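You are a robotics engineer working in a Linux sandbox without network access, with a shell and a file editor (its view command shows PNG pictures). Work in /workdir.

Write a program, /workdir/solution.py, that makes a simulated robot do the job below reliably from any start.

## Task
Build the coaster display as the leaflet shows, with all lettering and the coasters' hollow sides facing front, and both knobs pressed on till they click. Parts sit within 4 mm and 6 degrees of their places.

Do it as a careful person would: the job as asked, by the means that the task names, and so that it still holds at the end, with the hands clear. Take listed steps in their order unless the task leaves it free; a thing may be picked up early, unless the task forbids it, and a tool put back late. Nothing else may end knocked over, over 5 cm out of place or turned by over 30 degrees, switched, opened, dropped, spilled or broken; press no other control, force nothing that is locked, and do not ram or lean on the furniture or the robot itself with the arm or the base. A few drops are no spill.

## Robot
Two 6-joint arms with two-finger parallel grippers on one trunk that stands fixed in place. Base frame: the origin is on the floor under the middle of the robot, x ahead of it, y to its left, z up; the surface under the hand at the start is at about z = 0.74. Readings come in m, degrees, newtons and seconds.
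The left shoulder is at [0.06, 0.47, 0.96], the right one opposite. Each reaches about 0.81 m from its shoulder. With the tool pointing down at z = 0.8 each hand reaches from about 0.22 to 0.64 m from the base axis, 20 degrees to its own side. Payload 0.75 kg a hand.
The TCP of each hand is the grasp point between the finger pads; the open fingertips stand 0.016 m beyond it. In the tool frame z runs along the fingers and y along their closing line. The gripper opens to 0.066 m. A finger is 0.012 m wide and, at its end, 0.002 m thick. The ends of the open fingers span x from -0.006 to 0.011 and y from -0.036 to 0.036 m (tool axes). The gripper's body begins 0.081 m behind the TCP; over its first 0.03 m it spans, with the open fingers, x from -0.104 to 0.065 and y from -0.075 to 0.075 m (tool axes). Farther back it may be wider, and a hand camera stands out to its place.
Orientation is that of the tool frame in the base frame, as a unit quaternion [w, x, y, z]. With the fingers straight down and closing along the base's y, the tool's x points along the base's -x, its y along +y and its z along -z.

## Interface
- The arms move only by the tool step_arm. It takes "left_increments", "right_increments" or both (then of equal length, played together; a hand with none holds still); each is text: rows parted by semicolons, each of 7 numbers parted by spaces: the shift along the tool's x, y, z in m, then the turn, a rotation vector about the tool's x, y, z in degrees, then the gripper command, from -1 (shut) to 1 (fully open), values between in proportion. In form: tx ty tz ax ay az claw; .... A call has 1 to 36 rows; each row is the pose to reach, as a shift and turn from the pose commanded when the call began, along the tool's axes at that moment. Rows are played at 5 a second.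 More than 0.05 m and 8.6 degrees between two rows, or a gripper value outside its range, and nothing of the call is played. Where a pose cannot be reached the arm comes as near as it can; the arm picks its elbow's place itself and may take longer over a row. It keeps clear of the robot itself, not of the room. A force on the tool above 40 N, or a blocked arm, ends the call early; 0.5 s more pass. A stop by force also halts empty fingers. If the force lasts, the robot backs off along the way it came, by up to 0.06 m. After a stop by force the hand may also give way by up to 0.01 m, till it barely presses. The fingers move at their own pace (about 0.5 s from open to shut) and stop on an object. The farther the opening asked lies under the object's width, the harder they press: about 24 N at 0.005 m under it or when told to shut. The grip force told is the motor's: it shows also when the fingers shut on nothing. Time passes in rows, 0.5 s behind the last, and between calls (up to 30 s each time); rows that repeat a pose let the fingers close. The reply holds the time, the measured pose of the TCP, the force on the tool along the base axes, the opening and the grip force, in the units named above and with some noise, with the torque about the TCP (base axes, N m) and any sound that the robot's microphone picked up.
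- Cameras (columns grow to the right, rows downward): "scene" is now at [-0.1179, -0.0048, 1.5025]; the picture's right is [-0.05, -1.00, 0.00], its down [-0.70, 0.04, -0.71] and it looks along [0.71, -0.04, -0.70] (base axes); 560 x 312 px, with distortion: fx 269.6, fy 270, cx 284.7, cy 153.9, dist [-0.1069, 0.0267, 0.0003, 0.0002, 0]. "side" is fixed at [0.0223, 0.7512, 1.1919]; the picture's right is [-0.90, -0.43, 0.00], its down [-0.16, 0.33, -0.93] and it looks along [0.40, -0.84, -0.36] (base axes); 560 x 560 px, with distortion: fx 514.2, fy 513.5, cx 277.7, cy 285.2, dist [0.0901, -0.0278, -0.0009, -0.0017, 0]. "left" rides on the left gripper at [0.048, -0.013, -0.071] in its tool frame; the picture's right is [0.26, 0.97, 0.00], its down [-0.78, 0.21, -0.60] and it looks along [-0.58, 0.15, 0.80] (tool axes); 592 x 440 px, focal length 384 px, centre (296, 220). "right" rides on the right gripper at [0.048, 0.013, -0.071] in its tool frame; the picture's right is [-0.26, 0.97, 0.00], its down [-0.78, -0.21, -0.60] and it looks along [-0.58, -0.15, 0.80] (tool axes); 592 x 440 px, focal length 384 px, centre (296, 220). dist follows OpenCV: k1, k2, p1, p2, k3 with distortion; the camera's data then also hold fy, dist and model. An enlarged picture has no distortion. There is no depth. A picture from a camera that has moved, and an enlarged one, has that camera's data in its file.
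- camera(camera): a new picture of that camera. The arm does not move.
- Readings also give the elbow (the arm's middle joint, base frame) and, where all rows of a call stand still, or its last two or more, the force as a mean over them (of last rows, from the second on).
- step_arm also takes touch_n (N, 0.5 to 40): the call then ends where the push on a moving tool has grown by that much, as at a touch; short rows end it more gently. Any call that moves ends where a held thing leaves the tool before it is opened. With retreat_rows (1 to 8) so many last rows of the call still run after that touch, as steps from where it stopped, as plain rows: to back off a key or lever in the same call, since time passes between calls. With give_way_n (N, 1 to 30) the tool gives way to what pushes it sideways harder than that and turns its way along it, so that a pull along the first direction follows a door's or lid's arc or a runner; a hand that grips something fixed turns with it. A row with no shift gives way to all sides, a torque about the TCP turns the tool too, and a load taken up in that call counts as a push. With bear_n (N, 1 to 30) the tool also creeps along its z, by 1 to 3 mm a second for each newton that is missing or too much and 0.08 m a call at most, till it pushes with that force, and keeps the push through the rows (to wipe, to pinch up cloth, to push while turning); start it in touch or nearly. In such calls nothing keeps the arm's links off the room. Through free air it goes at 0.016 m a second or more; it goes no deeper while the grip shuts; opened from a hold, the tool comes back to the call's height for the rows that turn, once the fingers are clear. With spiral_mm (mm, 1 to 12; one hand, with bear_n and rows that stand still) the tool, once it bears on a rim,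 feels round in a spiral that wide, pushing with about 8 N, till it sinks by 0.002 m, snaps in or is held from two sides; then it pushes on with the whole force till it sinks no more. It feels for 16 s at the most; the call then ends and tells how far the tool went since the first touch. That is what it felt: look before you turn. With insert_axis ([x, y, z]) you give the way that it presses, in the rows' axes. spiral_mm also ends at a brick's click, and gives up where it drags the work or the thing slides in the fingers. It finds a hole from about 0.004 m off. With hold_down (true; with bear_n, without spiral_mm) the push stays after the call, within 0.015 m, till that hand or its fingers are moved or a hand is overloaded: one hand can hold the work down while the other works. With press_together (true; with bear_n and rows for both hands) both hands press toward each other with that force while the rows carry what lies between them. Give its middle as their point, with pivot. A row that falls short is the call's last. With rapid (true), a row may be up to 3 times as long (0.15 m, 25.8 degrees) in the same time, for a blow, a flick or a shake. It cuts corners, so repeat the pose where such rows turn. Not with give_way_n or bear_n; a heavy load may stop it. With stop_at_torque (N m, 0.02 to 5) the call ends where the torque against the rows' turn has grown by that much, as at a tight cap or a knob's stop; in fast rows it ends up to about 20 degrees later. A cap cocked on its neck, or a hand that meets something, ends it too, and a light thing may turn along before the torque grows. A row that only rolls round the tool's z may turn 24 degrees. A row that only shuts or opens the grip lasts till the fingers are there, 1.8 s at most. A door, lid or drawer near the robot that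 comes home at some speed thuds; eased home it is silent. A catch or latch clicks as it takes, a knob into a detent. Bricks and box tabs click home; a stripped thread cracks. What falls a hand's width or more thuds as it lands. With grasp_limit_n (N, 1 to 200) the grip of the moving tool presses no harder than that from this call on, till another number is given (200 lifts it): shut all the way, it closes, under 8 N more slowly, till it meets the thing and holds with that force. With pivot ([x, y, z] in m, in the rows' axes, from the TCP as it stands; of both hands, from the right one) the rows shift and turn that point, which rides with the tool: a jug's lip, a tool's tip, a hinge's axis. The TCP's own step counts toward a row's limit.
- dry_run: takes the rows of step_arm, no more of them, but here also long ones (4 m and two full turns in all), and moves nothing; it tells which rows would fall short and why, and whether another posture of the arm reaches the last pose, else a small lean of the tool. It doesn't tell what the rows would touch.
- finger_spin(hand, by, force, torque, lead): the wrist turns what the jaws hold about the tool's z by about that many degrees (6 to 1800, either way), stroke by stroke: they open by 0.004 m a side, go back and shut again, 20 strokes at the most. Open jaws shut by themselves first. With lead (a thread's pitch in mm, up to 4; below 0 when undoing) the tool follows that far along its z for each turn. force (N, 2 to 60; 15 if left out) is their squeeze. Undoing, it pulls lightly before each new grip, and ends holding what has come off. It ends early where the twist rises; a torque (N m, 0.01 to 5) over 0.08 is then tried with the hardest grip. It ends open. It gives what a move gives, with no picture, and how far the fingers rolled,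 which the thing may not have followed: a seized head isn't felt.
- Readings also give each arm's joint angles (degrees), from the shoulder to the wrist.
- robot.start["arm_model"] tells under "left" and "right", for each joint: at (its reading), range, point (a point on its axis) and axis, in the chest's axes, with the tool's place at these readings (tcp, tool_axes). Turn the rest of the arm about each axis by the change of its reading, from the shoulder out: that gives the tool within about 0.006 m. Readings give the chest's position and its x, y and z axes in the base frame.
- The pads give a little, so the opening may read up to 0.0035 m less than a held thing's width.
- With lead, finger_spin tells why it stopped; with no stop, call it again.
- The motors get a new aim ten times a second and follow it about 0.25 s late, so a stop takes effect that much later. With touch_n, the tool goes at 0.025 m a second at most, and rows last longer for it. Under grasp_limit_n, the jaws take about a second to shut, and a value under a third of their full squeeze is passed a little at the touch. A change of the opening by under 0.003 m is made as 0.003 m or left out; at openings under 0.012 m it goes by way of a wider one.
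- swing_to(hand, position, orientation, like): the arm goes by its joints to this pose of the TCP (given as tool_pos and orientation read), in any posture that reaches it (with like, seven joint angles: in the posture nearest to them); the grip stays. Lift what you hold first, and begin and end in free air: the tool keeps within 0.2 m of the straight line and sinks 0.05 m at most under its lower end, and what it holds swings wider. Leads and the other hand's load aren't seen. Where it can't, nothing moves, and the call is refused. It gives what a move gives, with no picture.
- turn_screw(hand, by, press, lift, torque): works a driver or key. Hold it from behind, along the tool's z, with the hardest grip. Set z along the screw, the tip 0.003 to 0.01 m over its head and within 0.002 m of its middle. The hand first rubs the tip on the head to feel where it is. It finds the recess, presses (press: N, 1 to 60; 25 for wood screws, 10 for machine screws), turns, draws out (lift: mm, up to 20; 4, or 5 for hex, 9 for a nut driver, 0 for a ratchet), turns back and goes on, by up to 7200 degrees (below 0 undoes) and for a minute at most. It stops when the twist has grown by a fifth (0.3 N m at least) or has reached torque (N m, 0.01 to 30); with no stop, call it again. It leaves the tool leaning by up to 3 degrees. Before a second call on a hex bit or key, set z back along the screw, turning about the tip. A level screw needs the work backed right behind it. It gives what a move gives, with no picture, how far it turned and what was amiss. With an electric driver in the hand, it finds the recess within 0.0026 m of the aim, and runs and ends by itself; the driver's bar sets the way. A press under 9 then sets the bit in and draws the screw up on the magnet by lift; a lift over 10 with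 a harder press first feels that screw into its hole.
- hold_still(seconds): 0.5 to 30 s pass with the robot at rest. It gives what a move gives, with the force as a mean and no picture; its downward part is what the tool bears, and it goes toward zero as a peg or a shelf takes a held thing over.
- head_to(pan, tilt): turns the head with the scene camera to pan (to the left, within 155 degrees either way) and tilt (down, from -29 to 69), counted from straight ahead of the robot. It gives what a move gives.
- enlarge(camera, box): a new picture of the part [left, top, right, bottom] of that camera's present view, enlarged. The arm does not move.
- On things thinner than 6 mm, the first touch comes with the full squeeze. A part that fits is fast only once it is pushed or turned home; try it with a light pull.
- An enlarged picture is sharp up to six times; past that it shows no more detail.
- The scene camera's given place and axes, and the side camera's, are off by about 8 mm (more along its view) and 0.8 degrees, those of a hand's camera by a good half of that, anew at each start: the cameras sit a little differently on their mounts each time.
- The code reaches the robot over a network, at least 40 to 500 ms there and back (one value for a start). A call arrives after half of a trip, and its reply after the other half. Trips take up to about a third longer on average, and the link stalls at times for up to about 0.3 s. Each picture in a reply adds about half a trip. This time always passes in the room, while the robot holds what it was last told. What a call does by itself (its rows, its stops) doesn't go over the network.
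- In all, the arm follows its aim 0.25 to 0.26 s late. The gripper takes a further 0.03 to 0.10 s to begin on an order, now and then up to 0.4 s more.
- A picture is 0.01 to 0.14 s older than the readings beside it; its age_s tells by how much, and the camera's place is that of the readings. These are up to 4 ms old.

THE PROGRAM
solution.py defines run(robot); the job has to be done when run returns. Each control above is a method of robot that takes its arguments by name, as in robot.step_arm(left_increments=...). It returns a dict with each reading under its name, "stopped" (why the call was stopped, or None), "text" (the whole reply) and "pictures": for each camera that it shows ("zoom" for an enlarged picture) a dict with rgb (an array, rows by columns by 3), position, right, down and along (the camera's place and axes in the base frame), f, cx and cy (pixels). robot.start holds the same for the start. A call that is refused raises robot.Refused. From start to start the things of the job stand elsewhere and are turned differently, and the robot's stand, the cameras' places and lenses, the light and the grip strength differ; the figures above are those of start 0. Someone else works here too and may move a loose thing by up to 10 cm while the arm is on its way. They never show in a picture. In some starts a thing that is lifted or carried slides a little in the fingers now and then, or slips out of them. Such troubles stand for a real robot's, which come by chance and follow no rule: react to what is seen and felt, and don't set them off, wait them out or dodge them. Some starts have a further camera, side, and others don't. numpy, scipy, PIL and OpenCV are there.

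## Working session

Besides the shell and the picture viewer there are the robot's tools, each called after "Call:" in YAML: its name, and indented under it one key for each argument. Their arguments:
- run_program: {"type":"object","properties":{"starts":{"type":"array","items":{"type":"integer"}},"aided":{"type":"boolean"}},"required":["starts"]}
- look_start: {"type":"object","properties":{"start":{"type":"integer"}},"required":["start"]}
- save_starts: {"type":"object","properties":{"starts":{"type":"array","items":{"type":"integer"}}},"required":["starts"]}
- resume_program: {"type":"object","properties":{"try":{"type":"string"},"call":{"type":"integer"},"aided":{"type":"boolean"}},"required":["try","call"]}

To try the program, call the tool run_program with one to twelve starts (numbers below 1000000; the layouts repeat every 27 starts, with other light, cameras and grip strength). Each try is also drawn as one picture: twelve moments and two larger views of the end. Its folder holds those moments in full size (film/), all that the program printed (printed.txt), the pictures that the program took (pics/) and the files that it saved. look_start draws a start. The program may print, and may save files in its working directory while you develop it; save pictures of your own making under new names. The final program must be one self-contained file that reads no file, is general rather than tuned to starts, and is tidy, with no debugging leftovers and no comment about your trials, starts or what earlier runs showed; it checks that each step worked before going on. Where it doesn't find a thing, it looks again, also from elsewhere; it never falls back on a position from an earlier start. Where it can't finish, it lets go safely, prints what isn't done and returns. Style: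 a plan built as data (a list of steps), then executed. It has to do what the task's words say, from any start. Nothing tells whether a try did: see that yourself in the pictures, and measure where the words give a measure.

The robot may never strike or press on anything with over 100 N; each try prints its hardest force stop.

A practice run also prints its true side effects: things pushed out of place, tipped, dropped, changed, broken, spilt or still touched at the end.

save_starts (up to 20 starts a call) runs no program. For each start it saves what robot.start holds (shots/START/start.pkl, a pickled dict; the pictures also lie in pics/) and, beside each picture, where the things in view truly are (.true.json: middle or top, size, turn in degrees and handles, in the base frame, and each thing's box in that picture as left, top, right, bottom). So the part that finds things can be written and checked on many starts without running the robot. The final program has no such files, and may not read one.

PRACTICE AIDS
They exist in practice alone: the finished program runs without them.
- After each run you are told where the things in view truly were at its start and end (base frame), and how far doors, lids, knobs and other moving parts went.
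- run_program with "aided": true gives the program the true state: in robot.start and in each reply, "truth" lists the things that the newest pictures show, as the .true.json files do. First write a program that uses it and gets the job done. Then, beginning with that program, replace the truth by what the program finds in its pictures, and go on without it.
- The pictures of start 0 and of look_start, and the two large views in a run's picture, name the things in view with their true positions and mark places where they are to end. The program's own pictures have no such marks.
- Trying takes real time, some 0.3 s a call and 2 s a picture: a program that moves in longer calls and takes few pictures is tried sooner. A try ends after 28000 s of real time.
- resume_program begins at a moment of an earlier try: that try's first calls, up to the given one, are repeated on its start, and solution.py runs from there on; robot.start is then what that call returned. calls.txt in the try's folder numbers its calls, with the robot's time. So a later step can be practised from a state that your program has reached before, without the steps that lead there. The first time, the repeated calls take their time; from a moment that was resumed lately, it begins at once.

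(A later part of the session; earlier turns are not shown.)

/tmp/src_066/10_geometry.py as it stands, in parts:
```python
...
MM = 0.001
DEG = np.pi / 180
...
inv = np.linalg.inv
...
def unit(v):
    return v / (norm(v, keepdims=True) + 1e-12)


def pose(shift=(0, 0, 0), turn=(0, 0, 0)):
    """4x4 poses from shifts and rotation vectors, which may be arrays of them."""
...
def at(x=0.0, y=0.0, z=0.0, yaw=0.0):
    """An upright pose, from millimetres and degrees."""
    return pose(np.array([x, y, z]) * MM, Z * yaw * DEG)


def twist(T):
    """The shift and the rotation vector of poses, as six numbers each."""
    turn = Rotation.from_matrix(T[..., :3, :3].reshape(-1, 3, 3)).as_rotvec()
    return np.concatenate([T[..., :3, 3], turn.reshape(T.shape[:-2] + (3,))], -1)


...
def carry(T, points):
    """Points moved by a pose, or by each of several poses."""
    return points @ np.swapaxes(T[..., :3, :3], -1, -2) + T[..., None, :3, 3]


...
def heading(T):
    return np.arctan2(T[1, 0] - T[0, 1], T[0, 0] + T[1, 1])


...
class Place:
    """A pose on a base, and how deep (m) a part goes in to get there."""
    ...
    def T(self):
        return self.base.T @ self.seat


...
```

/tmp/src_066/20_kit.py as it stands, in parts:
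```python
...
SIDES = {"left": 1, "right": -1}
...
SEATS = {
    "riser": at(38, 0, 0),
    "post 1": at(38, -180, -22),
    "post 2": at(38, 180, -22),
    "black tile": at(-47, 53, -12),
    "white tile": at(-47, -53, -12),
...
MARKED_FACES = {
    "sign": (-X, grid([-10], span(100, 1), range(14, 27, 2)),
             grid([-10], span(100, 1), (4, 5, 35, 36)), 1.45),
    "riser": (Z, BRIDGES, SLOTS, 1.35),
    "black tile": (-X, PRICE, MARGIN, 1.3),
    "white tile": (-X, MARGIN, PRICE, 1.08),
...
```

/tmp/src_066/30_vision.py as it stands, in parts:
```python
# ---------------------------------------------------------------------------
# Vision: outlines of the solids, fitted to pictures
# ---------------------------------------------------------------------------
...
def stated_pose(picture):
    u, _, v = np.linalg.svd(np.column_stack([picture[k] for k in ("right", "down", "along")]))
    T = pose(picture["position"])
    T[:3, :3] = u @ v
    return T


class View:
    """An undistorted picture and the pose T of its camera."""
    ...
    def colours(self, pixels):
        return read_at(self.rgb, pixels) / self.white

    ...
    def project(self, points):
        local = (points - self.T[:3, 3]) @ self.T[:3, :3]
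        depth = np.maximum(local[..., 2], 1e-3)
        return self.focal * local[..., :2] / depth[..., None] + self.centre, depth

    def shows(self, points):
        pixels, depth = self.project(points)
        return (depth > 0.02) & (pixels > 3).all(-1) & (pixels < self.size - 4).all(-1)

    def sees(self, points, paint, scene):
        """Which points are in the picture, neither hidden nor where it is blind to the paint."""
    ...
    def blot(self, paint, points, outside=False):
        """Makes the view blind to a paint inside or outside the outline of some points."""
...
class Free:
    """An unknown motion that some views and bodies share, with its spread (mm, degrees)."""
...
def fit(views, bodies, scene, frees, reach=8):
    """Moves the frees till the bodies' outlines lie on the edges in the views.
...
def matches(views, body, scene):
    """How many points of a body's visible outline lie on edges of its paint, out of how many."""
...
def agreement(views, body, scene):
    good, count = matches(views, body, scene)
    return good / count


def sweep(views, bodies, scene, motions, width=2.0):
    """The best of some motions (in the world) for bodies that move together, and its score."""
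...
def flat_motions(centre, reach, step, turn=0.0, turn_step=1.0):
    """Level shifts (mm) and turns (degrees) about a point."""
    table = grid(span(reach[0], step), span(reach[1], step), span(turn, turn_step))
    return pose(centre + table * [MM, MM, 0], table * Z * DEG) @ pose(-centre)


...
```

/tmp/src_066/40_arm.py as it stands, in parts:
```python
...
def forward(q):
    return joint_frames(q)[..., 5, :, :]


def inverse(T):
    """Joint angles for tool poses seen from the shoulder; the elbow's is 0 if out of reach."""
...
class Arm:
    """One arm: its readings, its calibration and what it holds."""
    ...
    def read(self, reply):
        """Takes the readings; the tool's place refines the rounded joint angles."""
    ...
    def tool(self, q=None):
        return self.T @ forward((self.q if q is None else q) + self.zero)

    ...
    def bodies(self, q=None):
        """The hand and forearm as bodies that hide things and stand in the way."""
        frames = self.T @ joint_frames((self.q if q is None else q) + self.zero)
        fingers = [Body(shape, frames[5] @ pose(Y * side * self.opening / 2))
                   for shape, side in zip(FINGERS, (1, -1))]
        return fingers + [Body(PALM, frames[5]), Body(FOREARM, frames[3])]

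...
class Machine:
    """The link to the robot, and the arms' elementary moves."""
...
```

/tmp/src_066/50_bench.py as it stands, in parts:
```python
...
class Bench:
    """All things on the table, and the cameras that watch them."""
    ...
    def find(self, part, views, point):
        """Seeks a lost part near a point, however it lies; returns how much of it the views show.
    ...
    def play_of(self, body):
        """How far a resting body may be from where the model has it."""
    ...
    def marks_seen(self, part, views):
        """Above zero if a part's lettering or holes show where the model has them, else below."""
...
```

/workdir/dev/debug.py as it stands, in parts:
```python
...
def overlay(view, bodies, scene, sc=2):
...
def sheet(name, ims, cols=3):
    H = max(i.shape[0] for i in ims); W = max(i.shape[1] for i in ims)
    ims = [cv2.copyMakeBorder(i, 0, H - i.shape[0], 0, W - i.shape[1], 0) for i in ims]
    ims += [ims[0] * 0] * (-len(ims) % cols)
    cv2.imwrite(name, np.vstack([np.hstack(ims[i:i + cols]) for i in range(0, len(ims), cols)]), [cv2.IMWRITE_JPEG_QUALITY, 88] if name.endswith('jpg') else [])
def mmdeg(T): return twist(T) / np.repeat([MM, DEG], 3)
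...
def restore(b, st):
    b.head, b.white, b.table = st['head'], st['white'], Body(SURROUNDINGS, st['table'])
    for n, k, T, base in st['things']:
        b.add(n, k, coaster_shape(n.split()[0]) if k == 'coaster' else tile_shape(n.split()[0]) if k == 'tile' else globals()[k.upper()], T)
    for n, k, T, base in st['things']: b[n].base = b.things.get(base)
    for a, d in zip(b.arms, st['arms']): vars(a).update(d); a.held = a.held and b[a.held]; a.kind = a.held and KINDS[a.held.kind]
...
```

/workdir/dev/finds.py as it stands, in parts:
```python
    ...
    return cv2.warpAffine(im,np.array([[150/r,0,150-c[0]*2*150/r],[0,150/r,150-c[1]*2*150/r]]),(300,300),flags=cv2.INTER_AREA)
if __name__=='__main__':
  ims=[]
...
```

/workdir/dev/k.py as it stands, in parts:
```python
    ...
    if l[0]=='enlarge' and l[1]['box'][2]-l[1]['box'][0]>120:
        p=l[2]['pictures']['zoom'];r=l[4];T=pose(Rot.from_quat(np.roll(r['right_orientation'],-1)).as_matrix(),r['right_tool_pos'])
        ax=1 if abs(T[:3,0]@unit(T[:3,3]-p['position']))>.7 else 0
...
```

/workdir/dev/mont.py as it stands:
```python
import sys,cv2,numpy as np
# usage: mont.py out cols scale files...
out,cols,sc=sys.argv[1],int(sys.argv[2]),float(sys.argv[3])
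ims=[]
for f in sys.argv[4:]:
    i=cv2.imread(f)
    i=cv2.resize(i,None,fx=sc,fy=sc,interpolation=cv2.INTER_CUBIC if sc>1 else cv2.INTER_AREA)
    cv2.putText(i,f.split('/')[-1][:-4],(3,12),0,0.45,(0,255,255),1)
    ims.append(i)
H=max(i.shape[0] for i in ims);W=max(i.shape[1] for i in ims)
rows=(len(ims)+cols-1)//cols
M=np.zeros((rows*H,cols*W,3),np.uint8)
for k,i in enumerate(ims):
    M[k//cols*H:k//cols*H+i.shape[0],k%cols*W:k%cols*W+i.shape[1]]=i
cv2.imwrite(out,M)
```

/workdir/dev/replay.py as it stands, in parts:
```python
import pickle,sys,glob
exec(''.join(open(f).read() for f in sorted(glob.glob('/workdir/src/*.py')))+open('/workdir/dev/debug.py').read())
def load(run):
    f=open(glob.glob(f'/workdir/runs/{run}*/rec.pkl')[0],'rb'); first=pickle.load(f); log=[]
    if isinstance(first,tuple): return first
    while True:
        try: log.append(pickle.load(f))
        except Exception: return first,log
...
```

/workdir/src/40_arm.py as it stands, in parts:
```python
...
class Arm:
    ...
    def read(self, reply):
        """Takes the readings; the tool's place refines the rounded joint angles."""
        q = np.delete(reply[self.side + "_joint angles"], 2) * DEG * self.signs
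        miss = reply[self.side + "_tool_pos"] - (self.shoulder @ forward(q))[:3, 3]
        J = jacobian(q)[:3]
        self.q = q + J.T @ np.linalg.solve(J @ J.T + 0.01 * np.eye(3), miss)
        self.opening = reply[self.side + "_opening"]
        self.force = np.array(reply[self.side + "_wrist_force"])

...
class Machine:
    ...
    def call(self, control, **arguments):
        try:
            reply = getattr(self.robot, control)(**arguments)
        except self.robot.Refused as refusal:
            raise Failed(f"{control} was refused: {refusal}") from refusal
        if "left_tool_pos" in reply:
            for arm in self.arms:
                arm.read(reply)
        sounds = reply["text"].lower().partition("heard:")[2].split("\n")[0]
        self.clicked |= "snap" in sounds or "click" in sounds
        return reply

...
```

```bash
cd /workdir; cat > /tmp/m2.py <<'EOF'
import glob,pickle,sys
exec(''.join(open(f).read() for f in sorted(glob.glob('/workdir/src/*.py'))))
np.set_printoptions(precision=2,suppress=True,linewidth=170)
def tool_of(r,s):
    w,x,y,z=r[s+'_orientation']; T=pose(np.array(r[s+'_tool_pos'])); T[:3,:3]=Rotation.from_quat([x,y,z,w]).as_matrix(); return T
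for f in sorted(glob.glob('runs/068*/rec.pkl')):
    F=open(f,'rb'); st=pickle.load(F); arms={s:Arm(s,st) for s in SIDES}; out={s:[] for s in SIDES}; o2={s:[] for s in SIDES}; keys=None
    while True:
        try: n,k,r=pickle.load(F)
        except EOFError: break
        if n=='camera' and k['camera'] in SIDES:
            keys=list(r); txt=r['text']; pk={a:b for a,b in r['pictures'][k['camera']].items() if a!='rgb'}
        if 'left_tool_pos' in r:
            for s in SIDES: arms[s].read(r)
            last=r
        for s in SIDES:
            if s in r.get('pictures',{}):
                a=arms[s]; P=stated_pose(r['pictures'][s])
                out[s].append([n=='camera',*twist(inv(a.stated_mount)@inv(a.shoulder@forward(a.q))@P)/np.repeat([MM,DEG],3)])
    for s in SIDES:
        o=np.array(out[s]); print(f[5:18],s,len(o),int(o[:,0].sum()),np.median(o[:,1:],0),o[:,1:].std(0), 'f',st['pictures'][s]['f'])
print(keys); print(txt[:600]); print(pk)
EOF
python /tmp/m2.py; grep -n "def stated_pose" -A8 src/30_vision.py
```

```text
068_start3062 left 62 62 [-0.28 -0.31  5.89 -0.01  0.   -0.07] [0.35 0.38 0.32 0.06 0.05 0.09] f 383.7
068_start3062 right 73 73 [-0.32  0.47 -0.11 -0.    0.03 -0.04] [0.44 0.44 0.43 0.05 0.06 0.06] f 383.7
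068_start3066 left 62 62 [ 0.05  0.27  1.06  0.   -0.05  0.03] [0.32 0.32 0.44 0.05 0.07 0.04] f 383.7
068_start3066 right 67 67 [ 0.71 -0.24 -0.12  0.01  0.03  0.07] [0.43 0.43 0.37 0.05 0.06 0.05] f 383.7
068_start3068 left 69 69 [-0.19  0.04  0.1   0.    0.01 -0.05] [0.22 0.32 0.25 0.04 0.05 0.04] f 383.7
068_start3068 right 67 67 [ 0.3   0.36  0.07 -0.03  0.   -0.03] [0.38 0.29 0.26 0.05 0.05 0.04] f 383.7
068_start3070 left 121 121 [ 0.16  0.14  6.26  0.01 -0.04 -0.01] [0.4  0.37 0.39 0.06 0.07 0.05] f 383.7
068_start3070 right 171 171 [ 0.53 -0.51 -0.06 -0.    0.05  0.04] [0.57 0.56 0.51 0.07 0.06 0.07] f 383.7
['stopped', 'text', 'taken', 'truth', 'pictures']
taken
{'position': array([ 0.55, -0.22,  1.08]), 'right': array([-0.4 , -0.64,  0.65]), 'down': array([-0.81,  0.59,  0.08]), 'along': array([-0.43, -0.49, -0.75]), 'f': 383.7, 'cx': 296.0, 'cy': 220.0, 'age_s': 0.051}
55:def stated_pose(picture):
56-    u, _, v = np.linalg.svd(np.column_stack([picture[k] for k in ("right", "down", "along")]))
57-    T = pose(picture["position"])
58-    T[:3, :3] = u @ v
59-    return T
60-
61-
62-class View:
63-    """An undistorted picture and the pose T of its camera."""
```

```bash
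cd /workdir; cat > /tmp/m3.py <<'EOF'
import glob,pickle,sys
exec(''.join(open(f).read() for f in sorted(glob.glob('/workdir/src/*.py'))))
np.set_printoptions(precision=2,suppress=True,linewidth=170)
for f in sorted(glob.glob('runs/068*/rec.pkl'))+sorted(glob.glob('runs/06[0-5]*/rec.pkl'))[:3]:
    F=open(f,'rb'); st=pickle.load(F); arms={s:Arm(s,st) for s in SIDES}; D={s:[] for s in SIDES}
    def add(s,pic):
        a=arms[s]; P=stated_pose(pic); C=a.shoulder@forward(a.q)@a.stated_mount
        D[s].append((C,(P-C)[:3,3]/MM))
    for s in SIDES: add(s,st['pictures'][s])
    while True:
        try: n,k,r=pickle.load(F)
        except EOFError: break
        if 'left_tool_pos' in r:
            for s in SIDES: arms[s].read(r)
        for s in SIDES:
            if s in r.get('pictures',{}): add(s,r['pictures'][s])
    for s in SIDES:
        A=np.vstack([np.hstack([np.eye(3),C[:3,:3]]) for C,d in D[s]]); b=np.concatenate([d for C,d in D[s]])
        x=np.linalg.lstsq(A,b,rcond=None)[0]; res=(b-A@x).reshape(-1,3)
        print(f[5:18],s,'base',x[:3],'cam',x[3:],'res',res.std(0),'start',D[s][0][1])
    print('   chest',st['chest position'])
EOF
python /tmp/m3.py
```

```text
068_start3062 left base [ 0.57 -0.13 -0.03] cam [ 0.01 -0.01  5.97] res [0.24 0.18 0.25] start [ 3.98  0.85 -5.08]
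068_start3062 right base [-0.51 -0.52  0.17] cam [-0.01 -0.08 -0.02] res [0.21 0.17 0.37] start [-0.75 -0.39  0.35]
   chest [-0.0001, 0.0001, 0.9598]
068_start3066 left base [-0.33  0.36 -0.08] cam [-0.01 -0.06  1.01] res [0.19 0.19 0.41] start [ 0.34  0.63 -1.1 ]
068_start3066 right base [0.8  0.03 0.22] cam [-0.04 -0.1   0.1 ] res [0.22 0.23 0.31] start [0.85 0.34 0.26]
   chest [-0.0002, 0.0002, 0.9598]
068_start3068 left base [ 0.19  0.33 -0.11] cam [-0.02 -0.06 -0.01] res [0.15 0.17 0.21] start [ 0.    0.24 -0.04]
068_start3068 right base [ 0.26 -0.53  0.22] cam [ 0.   -0.09  0.1 ] res [0.15 0.15 0.21] start [ 0.38 -0.21  0.11]
   chest [0.0, 0.0, 0.9601]
068_start3070 left base [-0.48  0.15 -0.14] cam [-0.03  0.02  6.22] res [0.22 0.19 0.34] start [ 3.32  1.13 -5.13]
068_start3070 right base [0.79 0.52 0.19] cam [ 0.02 -0.04  0.03] res [0.2  0.18 0.31] start [0.69 0.52 0.16]
   chest [0.0, 0.0001, 0.9598]Traceback (most recent call last):
  File "/tmp/m3.py", line 9, in <module>
    for s in SIDES: add(s,st['pictures'][s])
                          ~~~~~~~~~~~~~~^^^
KeyError: 'left'
```

```bash
cd /workdir; cat runs/067_start3068/printed.txt; awk '{printf "%s:%s ", $1,substr($4,1,3)} END{print ""}' runs/067_start3068/calls.txt | grep -o "[0-9]*:swi" | tr '\n' ' '; ls runs/067_start3068/pics | grep png | awk -F_ '{print $1+0, $2}' | sort -n | awk '$1>280 && $1<560 {printf "%s%s ", $1, substr($2,1,1)}'; cat runs/067_start3068/pics/$(ls runs/067_start3068/pics | grep left.json | tail -1) | cut -c1-600
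```

```text
Trouble: a move ended early: stopped in row 13 (left hand): the held thing left the tool; the commanded pose is now the measured one.
The display is built.
1:swi 2:swi 436:swi 283r 284z 286z 287r 288z 295r 296z 309r 310z 314r 315z 319l 320z 332l 333z 335z 336l 337z 342l 343z 356l 357z 362l 363z 367l 368z 380l 381z 384z 385l 386z 390l 391z 404l 405z 409l 410z 415l 416z 427l 428z 430z 431l 432z 439l 440z 450l 451z 455l 456z 459z 463l 464z 475l 476z 484z 485z 486z 487z 489z 490z 491z 492z 493z 494z 495z 496z 497z 500l 502l 505l 507l 509z 513l 515l 517l 520l 522z 526z 527l 528z 537z 540l 541z 543l 544z 547r 548z {"position": [0.3394, 0.1316, 0.93], "right": [0.3091, -0.9502, 0.0379], "down": [-0.8271, -0.249, 0.5038], "along": [-0.4693, -0.1871, -0.863], "f": 383.7, "cx": 296.0, "cy": 220.0, "age_s": 0.024}
```

```bash
cd /workdir; P=runs/067_start3068/pics; ls $P | grep png | awk -F_ '{print $1+0, $2}' | sort -n | awk '$1>=548 && $1<640 {printf "%s%s ", $1, substr($2,1,1)}'; python dev/mont.py dev/a.png 5 0.62 $P/{463_left,475_left,476_zoom,484_zoom,495_zoom,496_zoom,497_zoom,500_left,502_left,505_left,507_left,509_zoom,513_left,515_left,517_left,520_left,522_zoom,526_zoom,527_left,540_left}.png
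```

```text
548z 562r 563z 565z 566r 567z 571r 572z 583r 584z 589r 590z 594l 596l 599l 601l 603z 607z 610r 611z 622r 623z 625z 626r 627z 631r 632z 
```

View /workdir/dev/a.png

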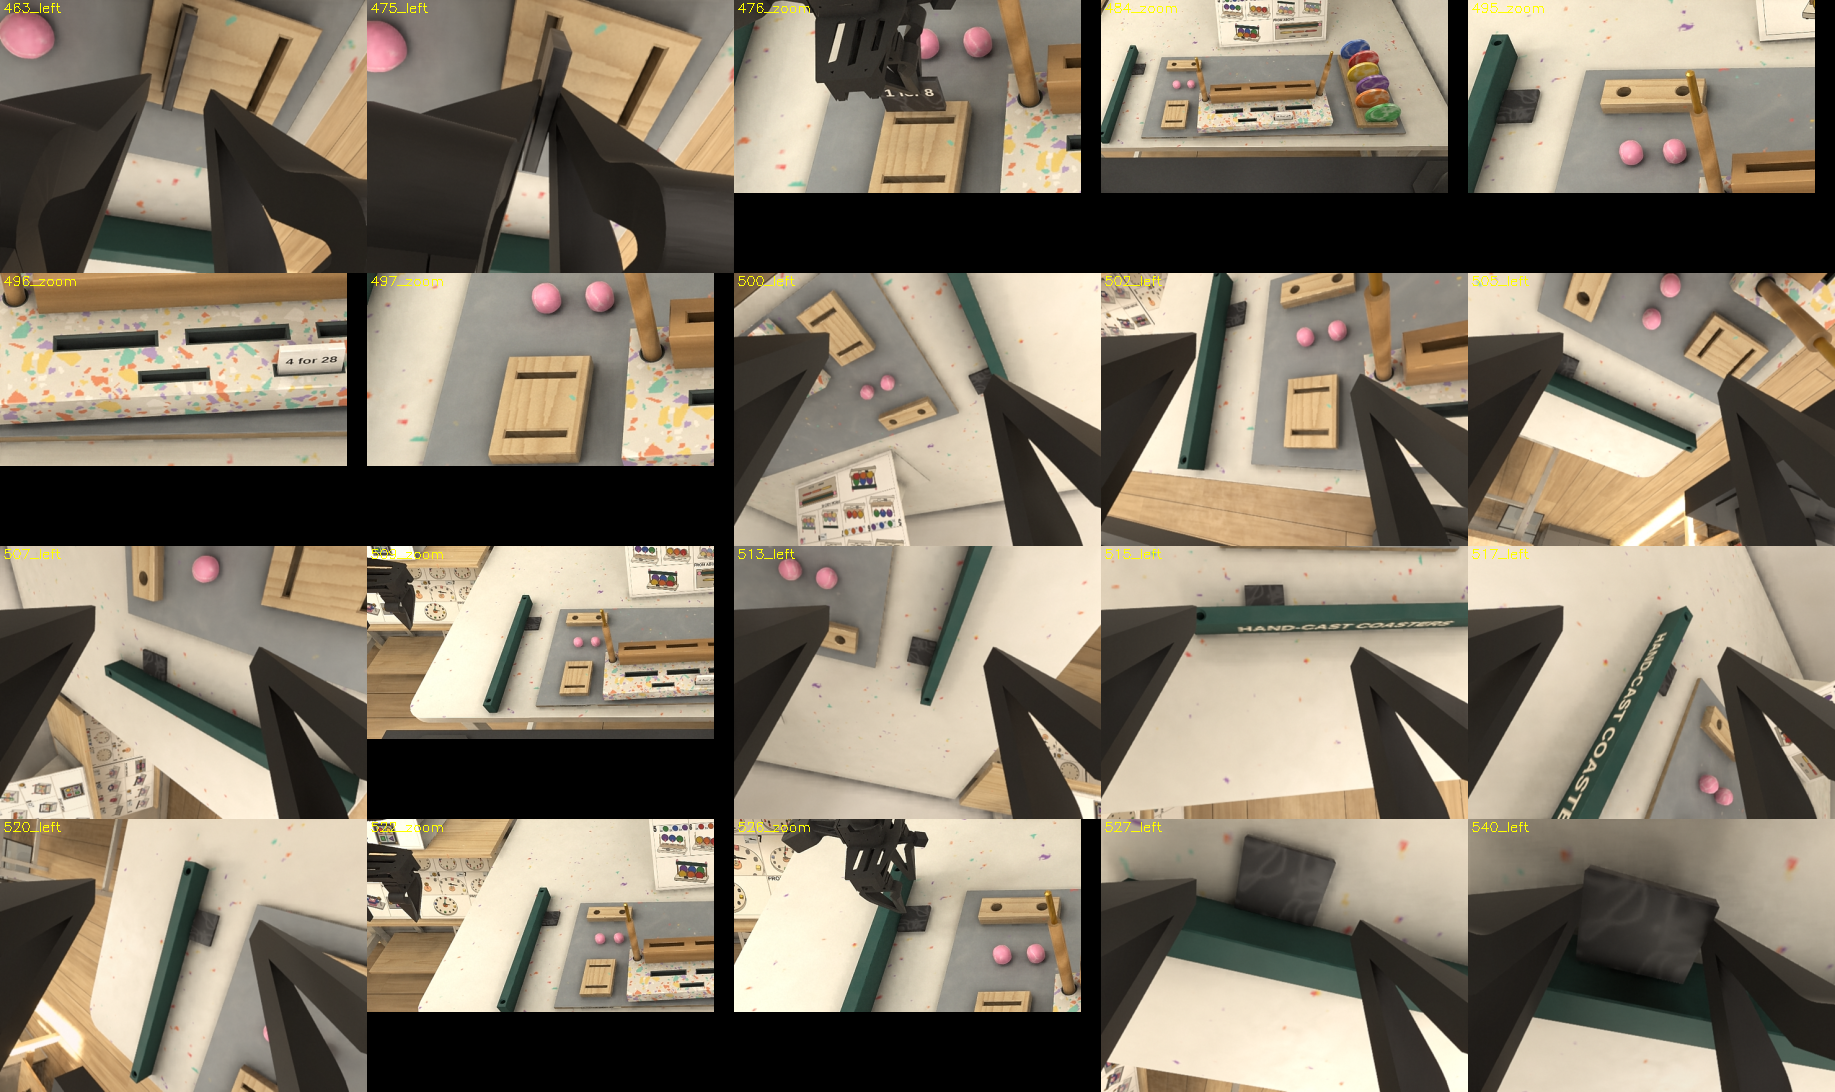

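```bash
cd /workdir; P=runs/067_start3068/pics; python dev/mont.py dev/a.png 5 0.62 $P/{541_zoom,543_left,544_zoom,547_right,548_zoom,562_right,563_zoom,566_right,567_zoom,583_right,584_zoom,590_zoom,594_left,596_left,599_left,601_left,603_zoom,610_right,622_right,632_zoom}.png; ls $P | grep png | awk -F_ '{print $1+0, $2}' | sort -n | awk '$1>=632 && $1<700 {printf "%s%s ", $1, substr($2,1,1)}'
```

```text
632z 645r 646z 650r 651z 654r 655z 666r 667z 669z 670r 671z 676r 677z 689r 690z 694r 695z 698r 699z 
```

View /workdir/dev/a.png

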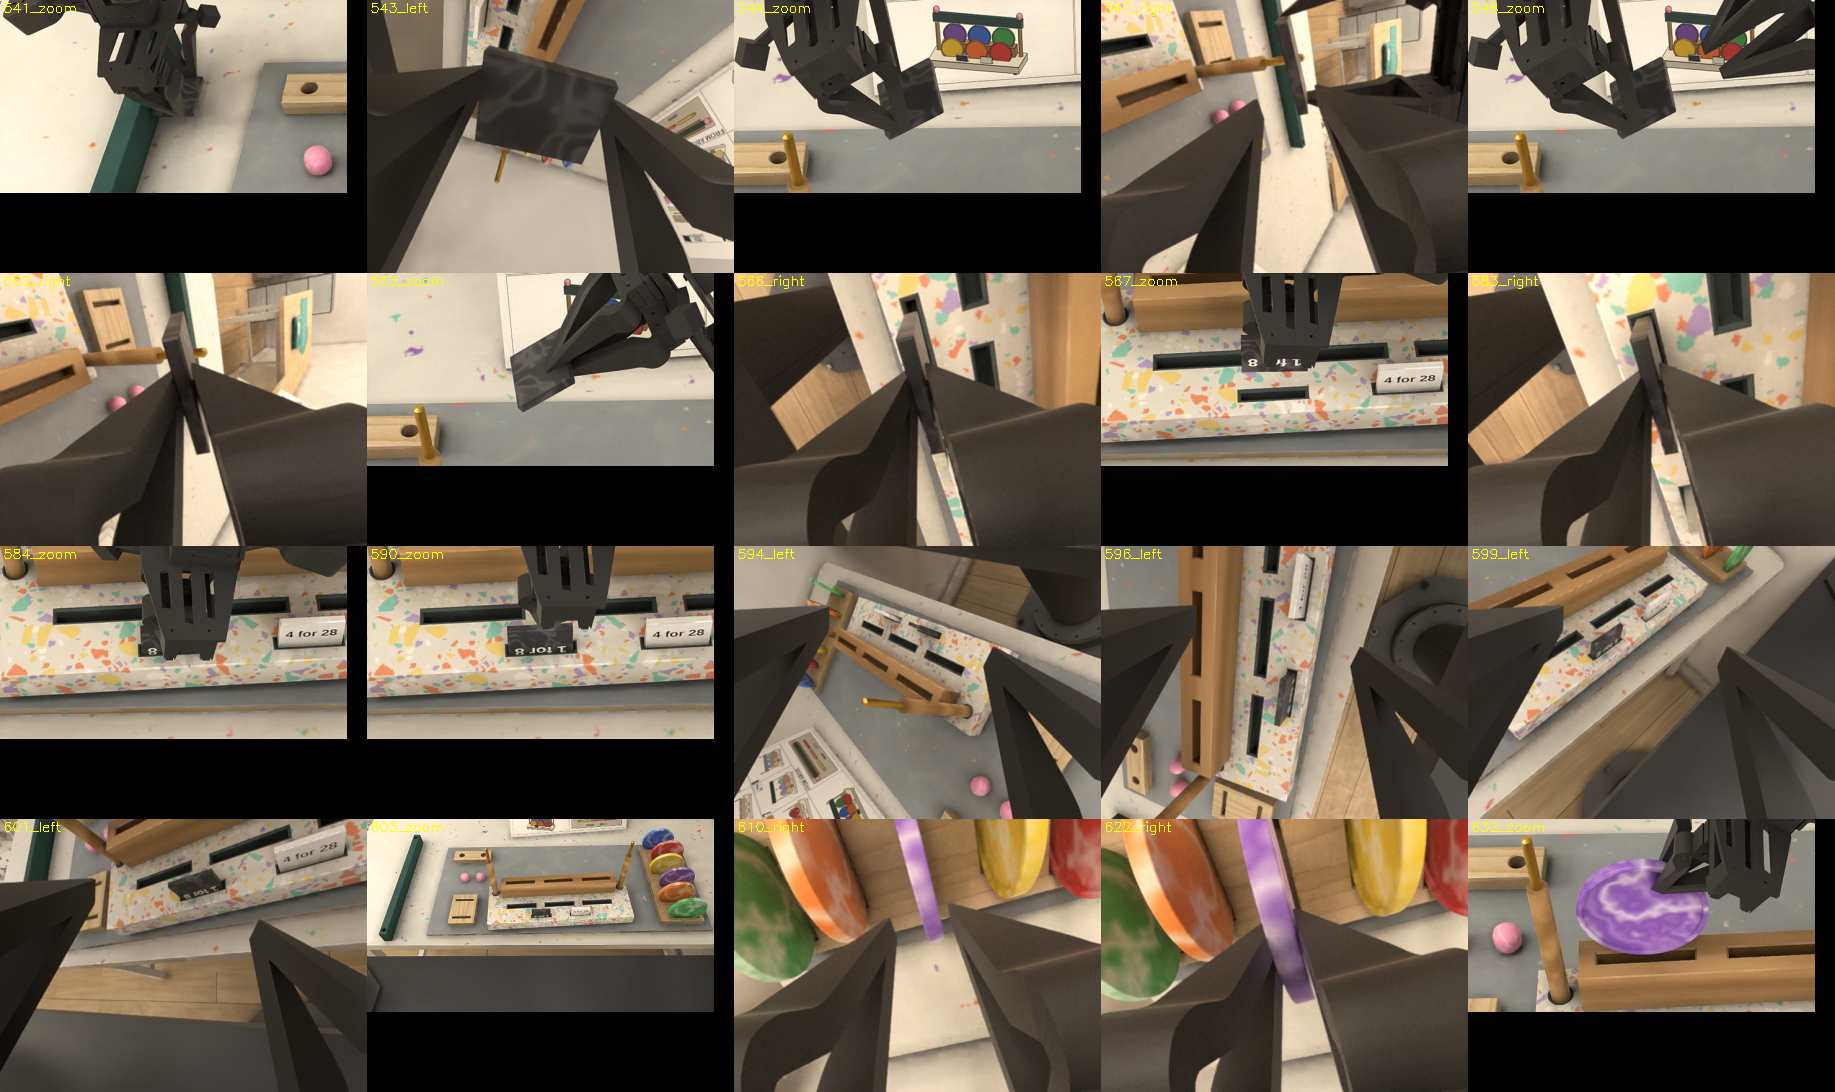

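```bash
cd /workdir; sed -n 1,312p src/30_vision.py
```

```text
# ---------------------------------------------------------------------------
# Vision: outlines of the solids, fitted to pictures
# ---------------------------------------------------------------------------

# Paint: its hue and how far that strays (degrees), then the ranges of its saturation,
# of its brightness, and of its brightness against that of its surroundings.
ANY = (0.0, 9.0)
PAINTS = {
    "purple": (275, 22, (0.22, 1.0), (0.15, 9), ANY),
    "blue": (220, 18, (0.30, 1.0), (0.15, 9), ANY),
    "green": (132, 20, (0.22, 1.0), (0.25, 9), ANY),
    "yellow": (53, 10, (0.22, 1.0), (0.30, 9), ANY),
    "orange": (24, 7, (0.42, 1.0), (0.30, 9), ANY),
    "red": (358, 9, (0.28, 1.0), (0.20, 9), ANY),
    "pink": (342, 16, (0.15, 0.55), (0.35, 9), ANY),
    "teal": (170, 18, (0.20, 1.0), (0.08, 0.7), ANY),
    "wood": (33, 9, (0.25, 0.80), (0.20, 9), ANY),
    "brass": (43, 10, (0.45, 1.0), (0.15, 9), ANY),
    "grey": (0, 180, (0.0, 0.22), (0.28, 0.8), (0, 1.05)),
    "stone": (0, 180, (0.0, 0.55), (0.55, 9), (0.98, 9)),
    "white": (0, 180, (0.0, 0.16), (0.60, 9), (1.0, 9)),
    "black": (0, 180, (0.0, 0.40), (0.0, 0.45), (0, 0.88)),
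    "hole": (0, 180, (0.0, 1.0), (0.0, 0.55), (0, 0.75)),
}


def within(value, low, high, soft):
    return np.clip(1 + np.minimum(value - low, high - value) / soft, 0, 1)


def white_of(rgb):
    """The colour of white in a picture that shows mostly table, board and walls."""
    pixels = cv2.blur(rgb.astype("f4"), (5, 5))[::3, ::3].reshape(-1, 3) + 1
    level = pixels.mean(1)
    bright = pixels[level > np.percentile(level, 55)]
    return np.median(bright / bright.mean(1, keepdims=True), 0) * np.percentile(level, 80)


def paint_maps(image, around):
    """How much each pixel looks like each paint (0 to 255), in surroundings so many px wide."""
    smooth = cv2.GaussianBlur(image, (0, 0), 0.8)
    hue, saturation, value = cv2.split(cv2.cvtColor(smooth, cv2.COLOR_RGB2HSV))
    tones = saturation, value, value / (cv2.blur(value, (around, around)) + 0.01)
    maps = {}
    for paint, (middle, stray, *ranges) in PAINTS.items():
        like = 255 * within(180 - abs(abs(hue - middle) - 180), -stray, stray, stray * 0.7)
        for tone, limits in zip(tones, ranges):
            like *= within(tone, *limits, 0.1)
        maps[paint] = like.astype(np.uint8)
    return maps


def stated_pose(picture):
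    u, _, v = np.linalg.svd(np.column_stack([picture[k] for k in ("right", "down", "along")]))
    T = pose(picture["position"])
    T[:3, :3] = u @ v
    return T


class View:
    """An undistorted picture and the pose T of its camera."""

    def __init__(self, picture, T, white, around=31):
        self.T, self.rgb, self.white = T, picture["rgb"], white
        self.focal = picture["f"]
        self.centre = np.array([picture["cx"], picture["cy"]]) - 0.5
        self.size = np.array(self.rgb.shape[1::-1])
        self.maps, self.blind = paint_maps((self.rgb / white).astype("f4"), around), {}
        self.q = self.covariance = None

    def colours(self, pixels):
        return read_at(self.rgb, pixels) / self.white

    def likeness(self, paint, pixels):
        """How much a table of places looks like the paint, from 0 to 1."""
        return read_at(self.maps[paint], pixels) / np.float32(255)

    def project(self, points):
        local = (points - self.T[:3, 3]) @ self.T[:3, :3]
        depth = np.maximum(local[..., 2], 1e-3)
        return self.focal * local[..., :2] / depth[..., None] + self.centre, depth

    def shows(self, points):
        pixels, depth = self.project(points)
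        return (depth > 0.02) & (pixels > 3).all(-1) & (pixels < self.size - 4).all(-1)

    def sees(self, points, paint, scene):
        """Which points are in the picture, neither hidden nor where it is blind to the paint."""
        seen = self.shows(points)
        seen[seen] = ~hidden(self.T[:3, 3], points[seen], scene)
        if paint in self.blind:
            columns, rows = self.project(points[seen])[0].round().astype(int).T
            seen[seen] = self.blind[paint][rows, columns] == 0
        return seen

    def blot(self, paint, points, outside=False):
        """Makes the view blind to a paint inside or outside the outline of some points."""
        if not self.shows(points).any():
            return
        outline = cv2.convexHull(self.project(points)[0].round().astype(np.int32))
        area = cv2.fillConvexPoly(np.zeros_like(self.maps[paint]), outline, 1) ^ outside
        self.blind[paint] = self.blind.get(paint, 0) | cv2.polylines(area, [outline], True, 1, 5)
        self.maps[paint][self.blind[paint] > 0] = 0


def read_at(image, pixels):
    """Values at a table of pixel places; zero outside the picture."""
    return cv2.remap(image, pixels.astype("f4"), None, cv2.INTER_LINEAR)


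class Outline:
    """Points along those edges of a body that a view should show."""

    def __init__(self, view, body, scene=(), gap=5):
        self.view, self.body = view, body
        shape, eye = body.shape, view.T[:3, 3]
        sight = carry(inv(body.T), eye[None]) - (shape.a + shape.b) / 2
        facing, other = ((unit(sight) * face).sum(1) for face in (shape.face, shape.other))
        edges = np.flatnonzero(((facing > 0) != (other > 0)) | (shape.mark & (facing > 0.2)))
        along = (shape.b - shape.a)[edges]
        length = norm(np.cross(along, unit(sight[edges]))) / np.maximum(norm(sight[edges]), 0.1)
        ends = np.cumsum(np.minimum(length * view.focal / gap, 200))
        marks = np.arange(0.5, ends[-1])
        index = np.searchsorted(ends, marks)
        starts = np.r_[0, ends[:-1]][index]
        share = (marks - starts) / (ends[index] - starts)
        points = shape.a[edges[index]] + share[:, None] * along[index]
        seen = view.sees(carry(body.T, points), shape.paints[0], {body, *scene})
        self.points, index = points[seen], index[seen]
        self.paint = shape.paint[edges[index]]
        pixels = self.pixels(body.T)
        tangent = self.pixels(body.T, unit(along[index]) * 1e-4) - pixels
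        outward = self.pixels(body.T, shape.out[edges[index]] * 1e-4) - pixels
        normal = unit(tangent[:, ::-1] * [1, -1])
        self.normals = normal * np.sign((normal * outward).sum(1, keepdims=True))

    def __len__(self):
        return len(self.points)

    def pixels(self, T, offset=0.0):
        return self.view.project(carry(T, self.points + offset))[0]

    def likeness(self, pixels):
        """How like its own paint each point is, at a table of places (rows x points)."""
        values = np.zeros(pixels.shape[:2], "f4")
        for paint in set(self.paint):
            mine = self.paint == paint
            values[:, mine] = self.view.likeness(paint, pixels[:, mine])
        return values

    def contrast(self, poses, width):
        """For each pose of the body, the sum of paint inside less paint outside the outline."""
        sums = []
        for first in range(0, len(poses), 2000):
            pixels = self.pixels(poses[first:first + 2000])
            inside = self.likeness(pixels - width * self.normals)
            sums.append((inside * (1 - 0.8 * self.likeness(pixels + width * self.normals))).sum(1))
        return np.concatenate(sums)

    def edges(self, reach):
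        """Offset (px) of the likeliest edge along each normal, and a weight for it."""
        view, normals = self.view, self.normals
        steps = span(reach + 5, 0.5)
        pixels = self.pixels(self.body.T) + steps[:, None, None] * normals
        colours = sum(view.colours(pixels + side * normals[:, ::-1] * [1, -1])
                      for side in (-1.2, 0, 1.2)) / 3
        slope = norm(gaussian_filter1d(colours, 1.6, axis=0, order=1))
        paint = self.likeness(pixels)
        inside = np.maximum(np.roll(paint, 4, 0), np.roll(paint, 7, 0))
        outside = np.minimum(np.roll(paint, -4, 0), np.roll(paint, -7, 0))
        before, after = np.roll(slope, 1, 0), np.roll(slope, -1, 0)
        weight = ((slope > before) & (slope >= after)) * np.clip(slope / 0.03 - 0.2, 0, 1)
        weight *= inside * (1 - 0.8 * outside) * (abs(steps) <= reach)[:, None]
        nearness = np.exp(-(steps / reach) ** 2)[:, None]
        best = (weight * nearness * slope ** 0.3).argmax(0), np.arange(len(self))
        curve = np.minimum(before[best] - 2 * slope[best] + after[best], -1e-9)
        fine = np.clip(0.25 * (before[best] - after[best]) / curve, -0.5, 0.5)
        return steps[best[0]] + fine, weight[best]

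    def gradient(self):
        """The points in the world, and how a shift of each moves it along its normal (px/m)."""
        world = carry(self.body.T, self.points)
        local = carry(inv(self.view.T), world)
        sideways = (self.normals * local[:, :2]).sum(1) / local[:, 2]
        gradient = np.column_stack([self.normals, -sideways]) * self.view.focal / local[:, 2:]
        return world, gradient @ self.view.T[:3, :3].T


def outlines(views, bodies, scene, gap=5):
    found = (Outline(view, body, scene, gap) for view in views for body in bodies)
    return [outline for outline in found if len(outline) >= 4]


class Free:
    """An unknown motion that some views and bodies share, with its spread (mm, degrees)."""

    def __init__(self, members, frame, shift, turn):
        self.members, self.frame = list(members), frame.copy()
        self.spread = np.r_[np.ones(3) * shift * MM, np.ones(3) * turn * DEG] + 1e-7
        self.moved = np.zeros(6)

    def move(self, step):
        motion = self.frame @ untwist(step) @ inv(self.frame)
        for member in self.members:
            member.T = motion @ member.T
        self.moved += step

    def columns(self, world, gradient):
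        axes = self.frame[:3, :3]
        return np.hstack([gradient @ axes, np.cross(world - self.frame[:3, 3], gradient) @ axes])


def fit(views, bodies, scene, frees, reach=8):
    """Moves the frees till the bodies' outlines lie on the edges in the views.

    Returns the covariance of the frees' motions.
    """
    prior = np.concatenate([free.spread for free in frees]) ** -2.0
    for turn, reach in enumerate(np.geomspace(reach, 2.5, 6)):
        if turn % 3 == 0:
            lines = outlines(views, bodies, scene)
        rows, offsets, weights = [np.zeros((0, len(prior)))], [[]], [[]]
        for line in lines:
            world, gradient = line.gradient()
            offset, weight = line.edges(reach * max(1, np.median(norm(gradient)) * MM / 3))
            rows.append(np.hstack([
                free.columns(world, gradient)
                * ((line.body in free.members) - (line.view in free.members)) for free in frees]))
            noise = 0.5 ** 2 + (0.3 * MM * norm(gradient)) ** 2
            offsets.append(offset)
            weights.append(weight / noise * min(1, 30 / len(line)))
        J, offset, weight = np.vstack(rows), np.concatenate(offsets), np.concatenate(weights)
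        pull = prior * np.concatenate([free.moved for free in frees])
        step = np.zeros(len(prior))
        for softness in (1.0, 0.5, 0.3, 0.3):
            trust = weight / (1 + ((offset - J @ step) / (softness * reach)) ** 2) ** 2
            information = J.T @ (J * trust[:, None]) + np.diag(prior)
            step = np.linalg.solve(information, J.T @ (trust * offset) - pull)
        for free, part in zip(frees, step.reshape(-1, 6)):
            free.move(part)
    return inv(information)


def matches(views, body, scene):
    """How many points of a body's visible outline lie on edges of its paint, out of how many."""
    good = count = 0
    for line in outlines(views, [body], scene, 3):
        slack = 1.0 + 0.7 * MM * norm(line.gradient()[1])
        offset, weight = line.edges(slack.max() + 1)
        good += (np.minimum(2 * weight, 1) * (abs(offset) < slack)).sum()
        count += len(line)
    return good, max(count, 8)


def agreement(views, body, scene):
    good, count = matches(views, body, scene)
    return good / count


def sweep(views, bodies, scene, motions, width=2.0):
    """The best of some motions (in the world) for bodies that move together, and its score."""
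    lines = outlines(views, bodies, scene, 6)
    score = np.zeros(len(motions))
    for line in lines:
        score += line.contrast(motions @ line.body.T, width)
    return motions[score.argmax()], score.max() / max(8, sum(map(len, lines)))


def flat_motions(centre, reach, step, turn=0.0, turn_step=1.0):
    """Level shifts (mm) and turns (degrees) about a point."""
    table = grid(span(reach[0], step), span(reach[1], step), span(turn, turn_step))
    return pose(centre + table * [MM, MM, 0], table * Z * DEG) @ pose(-centre)


def surface_points(solid, count):
    """Points spread evenly over a convex solid, and the normals there."""
    hull = ConvexHull(solid)
    corners = solid[hull.simplices]
    areas = norm(np.cross(corners[:, 1] - corners[:, 0], corners[:, 2] - corners[:, 0]))
    faces = np.searchsorted(np.cumsum(areas) / areas.sum(), (np.arange(count) + 0.5) / count)
    points = np.einsum("nc,nca->na", RANDOM.dirichlet([1, 1, 1], count), corners[faces])
    return points, hull.equations[faces, :3]


def likely_poses(views, body, scene, box, count=12):
    """Poses in a box in which a body covers much of its paint, and little else, in all views."""
    step, shape, paint = 4 * MM, body.shape, body.shape.paints[0]
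    axes = [np.arange(low, high, step) for low, high in box.T]
    cells, size, volumes = grid(*axes), [len(axis) for axis in axes], []
    for view in views:
        like = view.likeness(paint, view.project(cells)[0].reshape(size[0], -1, 2)).ravel()
        volumes.append((1.6 * like - 1) * view.sees(cells, paint, set(scene) - {body}))

    def covering(poses, samples):
        points, normals = surface_points(shape.solids[0] - shape.middle, samples)
        places, total = np.moveaxis(carry(poses, points) - cells[0], -1, 0) / step, 0
        for view, volume in zip(views, volumes):
            sight = unit(poses[..., :3, 3] - view.T[:3, 3])
            facing = abs(np.einsum("...a,...ab->...b", sight, poses[..., :3, :3]) @ normals.T)
            total += facing * map_coordinates(volume.reshape(size), places, order=1, cval=-1)
        return np.maximum(total, -0.2).mean(-1)

    middles = RANDOM.choice(cells[sum(volumes).argsort()[-int(20000 * shape.radius):]], 60000)
    poses = pose(middles, random_turns(60000))
    poses = poses[covering(poses, 30).argsort()[-count:]]
    for width in np.geomspace(2, 0.3, 8):
        spread = np.outer(np.linspace(0, width, 200), np.repeat([0.1 * shape.radius, 6 * DEG], 3))
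        trials = poses[:, None] @ untwist(RANDOM.normal(size=(count, 200, 6)) * spread)
        poses = trials[range(count), covering(trials, 200).argmax(1)]
    return poses @ pose(-shape.middle)
```

```bash
cd /workdir; cat > dev/off68.py <<'EOF'
import glob,pickle,sys,json
exec(''.join(open(f).read() for f in sorted(glob.glob('/workdir/src/*.py')))); exec(open('/workdir/dev/debug.py').read())
P='/workdir/runs/067_start3068/pics/'
def pic(n):
    d=json.load(open(P+n+'.json')); d['rgb']=cv2.imread(P+n+'.png')[...,::-1].copy(); return d
st=pickle.load(open('/workdir/runs/068_start3068/rec.pkl','rb'))
class R: start=st; Refused=KeyError
b=Bench(Machine(R)); S=pickle.load(open('/workdir/runs/068_start3068/state.pkl','rb')); restore(b,S)
for n in list(b.things):
    if b[n].kind in('coaster','knob','sign'): del b.things[n]
arm=b.arms[0]
def hv(n):
    p=pic(n); arm.q=inverse(inv(arm.shoulder)@stated_pose(p)@inv(arm.stated_mount)); arm.opening=.066
    v=View(p,arm.tool()@arm.mount,arm.white,around=101)
    for f in arm.bodies()[:2]: v.blot('black',f.points)
    return v
def mk(): return [hv(n+'_left') for n in('594','596','599','601')]+[View(pic('603_zoom'),b.head,b.white)]
views=mk(); things=[t for t in b.things.values() if t.name!='black tile']
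pile=b.pile(b['plinth'])
m,s=sweep(views,[b['plinth']],things,flat_motions(b['plinth'].middle,(20,20),2,4,.5))
for t in pile: t.T=m@t.T
fit(views,things,things,[Free(pile,b['plinth'].T,(5,5,0.1),(0,0,1))],6)
print(s,agreement(views,b['plinth'],things))
tile=b['black tile']; place=Place(b['plinth'],SEATS['black tile'],.012); tile.target=place; tile.origin=None; tile.T=place.T
if __name__=='__main__':
    sheet('/workdir/dev/a.png',[overlay(v,b.things.values(),b.things.values(),1) for v in views],3)
    ob=best_of
    def best_of(o):
        o=list(o)
        if len(o[0])==3 and len(o)<12:
            for sc,T,base in o: tile.T=T; print('%.0f'%sc,mmdeg(inv(place.T@at(z=21))@T@at(z=21)),'marks %.2f'%b.marks_seen(tile,views),'match %.0f %d'%matches(views,tile,b.things.values()))
        return ob(o)
    print(b.find(tile,views,tile.middle),mmdeg(inv(place.T)@tile.T))
EOF
python dev/off68.py
```

```text
0.723461321253252 0.87063557
68 [  -1.08   -0.12   -0.69   -0.2  -176.88    0.2 ] marks 0.00 match 105 114
40 [   5.85   -1.16   -4.94   15.29  118.06 -122.7 ] marks 0.00 match 72 102
67 [ -1.03  -0.1   -0.71   4.66   0.59 179.72] marks 0.00 match 104 114
49 [  -0.93   -4.9    -5.12   -3.87 -127.55 -125.03] marks 0.00 match 81 99
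73 [ -1.11   0.09  -0.67 179.13  -0.59  -4.98] marks 0.00 match 104 113
53 [ -0.4   -4.7   -5.06 -90.92   1.42   0.46] marks 0.00 match 80 98
72 [-1.1  -0.11 -0.68  0.04  3.15 -0.02] marks 0.00 match 103 113
38 [  5.61  -1.68  -5.13  89.24 -10.27   9.98] marks -0.08 match 71 102
82 [-0.04 -0.24 -0.81 -0.05  0.   -0.23] marks 0.00 match 103 112
87 [-0.54 -0.19 -0.56  0.    1.22 -0.03] marks 0.00 match 105 116
0.9066261 [-0.99 -0.19 -0.56  0.    1.22 -0.03]
```

```bash
cd /workdir; cat > /tmp/l1.py <<'EOF'
__name__='x'
exec(open('/workdir/dev/off68.py').read())
WAYS=[np.eye(4),at(z=21)@pose(turn=X*np.pi)@at(z=-21),at(yaw=180),at(z=21)@pose(turn=Y*np.pi)@at(z=-21)]
def ratios(b,part,view):
    out=[];T=part.T
    for W in WAYS:
        part.T=T@W; normal,*faces,ratio=MARKED_FACES[part.name]; faces=[carry(part.T,f*MM) for f in faces]
        facing=part.T[:3,:3]@normal@unit(view.T[:3,3]-part.middle)
        seen=[f[view.sees(f,None,b.things.values())] for f in faces]; share=min(len(s)/len(f) for s,f in zip(seen,faces))
        if share>.15 and facing>.2:
            l,d=(view.colours(view.project(s)[0][None]).mean() for s in seen); out.append('%.2f(f%.1f s%.1f)'%(l/d,facing,share))
        else: out.append('-')
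    part.T=T; return ' '.join(out)
tile.T=place.T; fit(views,[tile],b.things.values(),[b.play_of(tile)],6)
for v in views+[View(pic('607_zoom'),b.head,b.white)]: print('black',ratios(b,tile,v),'| white',ratios(b,b['white tile'],v))
for f in sorted(glob.glob('/workdir/runs/*/state.pkl'))[-60:]:
    d=f[:-9]
    try:
        if 'BUILT' not in open(d+'log.txt').read(): continue
        F=open(d+'rec.pkl','rb'); st=pickle.load(F); L=[]
        while True:
            try: L=L[-1:]+[pickle.load(F)]
            except EOFError: break
        S=pickle.load(open(f,'rb')); b=Bench(Machine(R)); restore(b,S)
        if b['knob 1'].T[2,3]<.9: continue
    except Exception as e: continue
    vs=[View(r['pictures']['zoom'],b.head,b.white) for n,k,r in L]
    print(d[14:-1],'%4.0f'%(heading(b['plinth'].T)/DEG),*[n[0]+' '+ratios(b,b[n],max(vs,key=lambda v:v.shows(b[n].points).sum())) for n in('black tile','white tile')])
EOF
python /tmp/l1.py
```

```text
0.723461321253252 0.87063557
black - - - - | white - - - -
black 0.81(f0.3 s1.0) 1.34(f0.3 s0.5) - - | white 1.08(f0.3 s1.0) 1.09(f0.3 s0.5) - -
black 0.75(f0.4 s1.0) 1.54(f0.4 s0.5) - - | white 1.08(f0.3 s1.0) 1.04(f0.3 s0.5) - -
black 0.63(f0.5 s1.0) 1.93(f0.5 s0.5) - - | white 1.16(f0.5 s1.0) 0.99(f0.5 s0.5) - -
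black 0.67(f0.6 s1.0) 1.83(f0.6 s0.5) - - | white 1.17(f0.5 s1.0) 0.88(f0.5 s0.5) - -
black 0.66(f0.6 s1.0) 1.81(f0.6 s0.5) - - | white 1.30(f0.5 s1.0) 0.91(f0.5 s0.5) - -
048_start44    3 b 2.55(f0.5 s1.0) 0.31(f0.5 s0.5) - - w 1.15(f0.5 s1.0) 0.97(f0.5 s0.5) - -
048_start49    1 b 2.39(f0.6 s1.0) 0.36(f0.6 s0.5) - - w 1.19(f0.5 s1.0) 0.99(f0.5 s0.5) - -
048_start53 -177 b - - 1.04(f0.6 s0.3) - w - - 0.86(f0.6 s0.5) 1.22(f0.6 s0.2)
048_start95  179 b - - 1.23(f0.6 s0.2) 0.86(f0.6 s0.3) w - - - 1.18(f0.6 s0.2)
049_start37    2 b 2.47(f0.6 s1.0) 0.32(f0.6 s0.5) - - w 1.14(f0.6 s1.0) 0.98(f0.6 s0.5) - -
049_start58    1 b 2.47(f0.6 s1.0) 0.34(f0.6 s0.5) - - w 1.17(f0.6 s1.0) 1.00(f0.6 s0.5) - -
050_start339    5 b 2.32(f0.5 s1.0) 0.36(f0.5 s0.5) - - w 1.18(f0.5 s1.0) 0.93(f0.5 s0.5) - -
050_start37    2 b 2.45(f0.6 s1.0) 0.33(f0.6 s0.5) - - w 1.13(f0.6 s1.0) 0.99(f0.6 s0.5) - -
050_start68  179 b - - - 0.65(f0.6 s0.2) w - - 1.07(f0.6 s0.2) 0.99(f0.6 s0.3)
051_start37    2 b 2.44(f0.6 s1.0) 0.33(f0.6 s0.5) - - w 1.13(f0.6 s1.0) 1.00(f0.6 s0.5) - -
051_start57   -2 b 2.34(f0.5 s1.0) 0.38(f0.5 s0.5) - - w 1.25(f0.5 s1.0) 0.84(f0.5 s0.5) - -
051_start87   -2 b 2.53(f0.5 s1.0) 0.31(f0.5 s0.5) - - w 1.16(f0.5 s1.0) 0.97(f0.5 s0.5) - -
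052_start106    3 b 2.40(f0.5 s1.0) 0.35(f0.5 s0.5) - - w 1.15(f0.5 s1.0) 1.01(f0.5 s0.5) - -
052_start98    2 b 2.41(f0.5 s1.0) 0.34(f0.5 s0.5) - - w 1.09(f0.5 s1.0) 1.17(f0.5 s0.5) - -
068_start3062    9 b 2.46(f0.5 s1.0) 0.32(f0.5 s0.5) - - w 1.16(f0.5 s1.0) 0.96(f0.5 s0.5) - -
068_start3066    8 b 2.37(f0.5 s1.0) 0.34(f0.5 s0.5) - - w 1.18(f0.5 s1.0) 0.96(f0.5 s0.5) - -
068_start3068    3 b 2.41(f0.5 s1.0) 0.35(f0.5 s0.5) - - w 1.18(f0.5 s1.0) 0.97(f0.5 s0.5) - -
```

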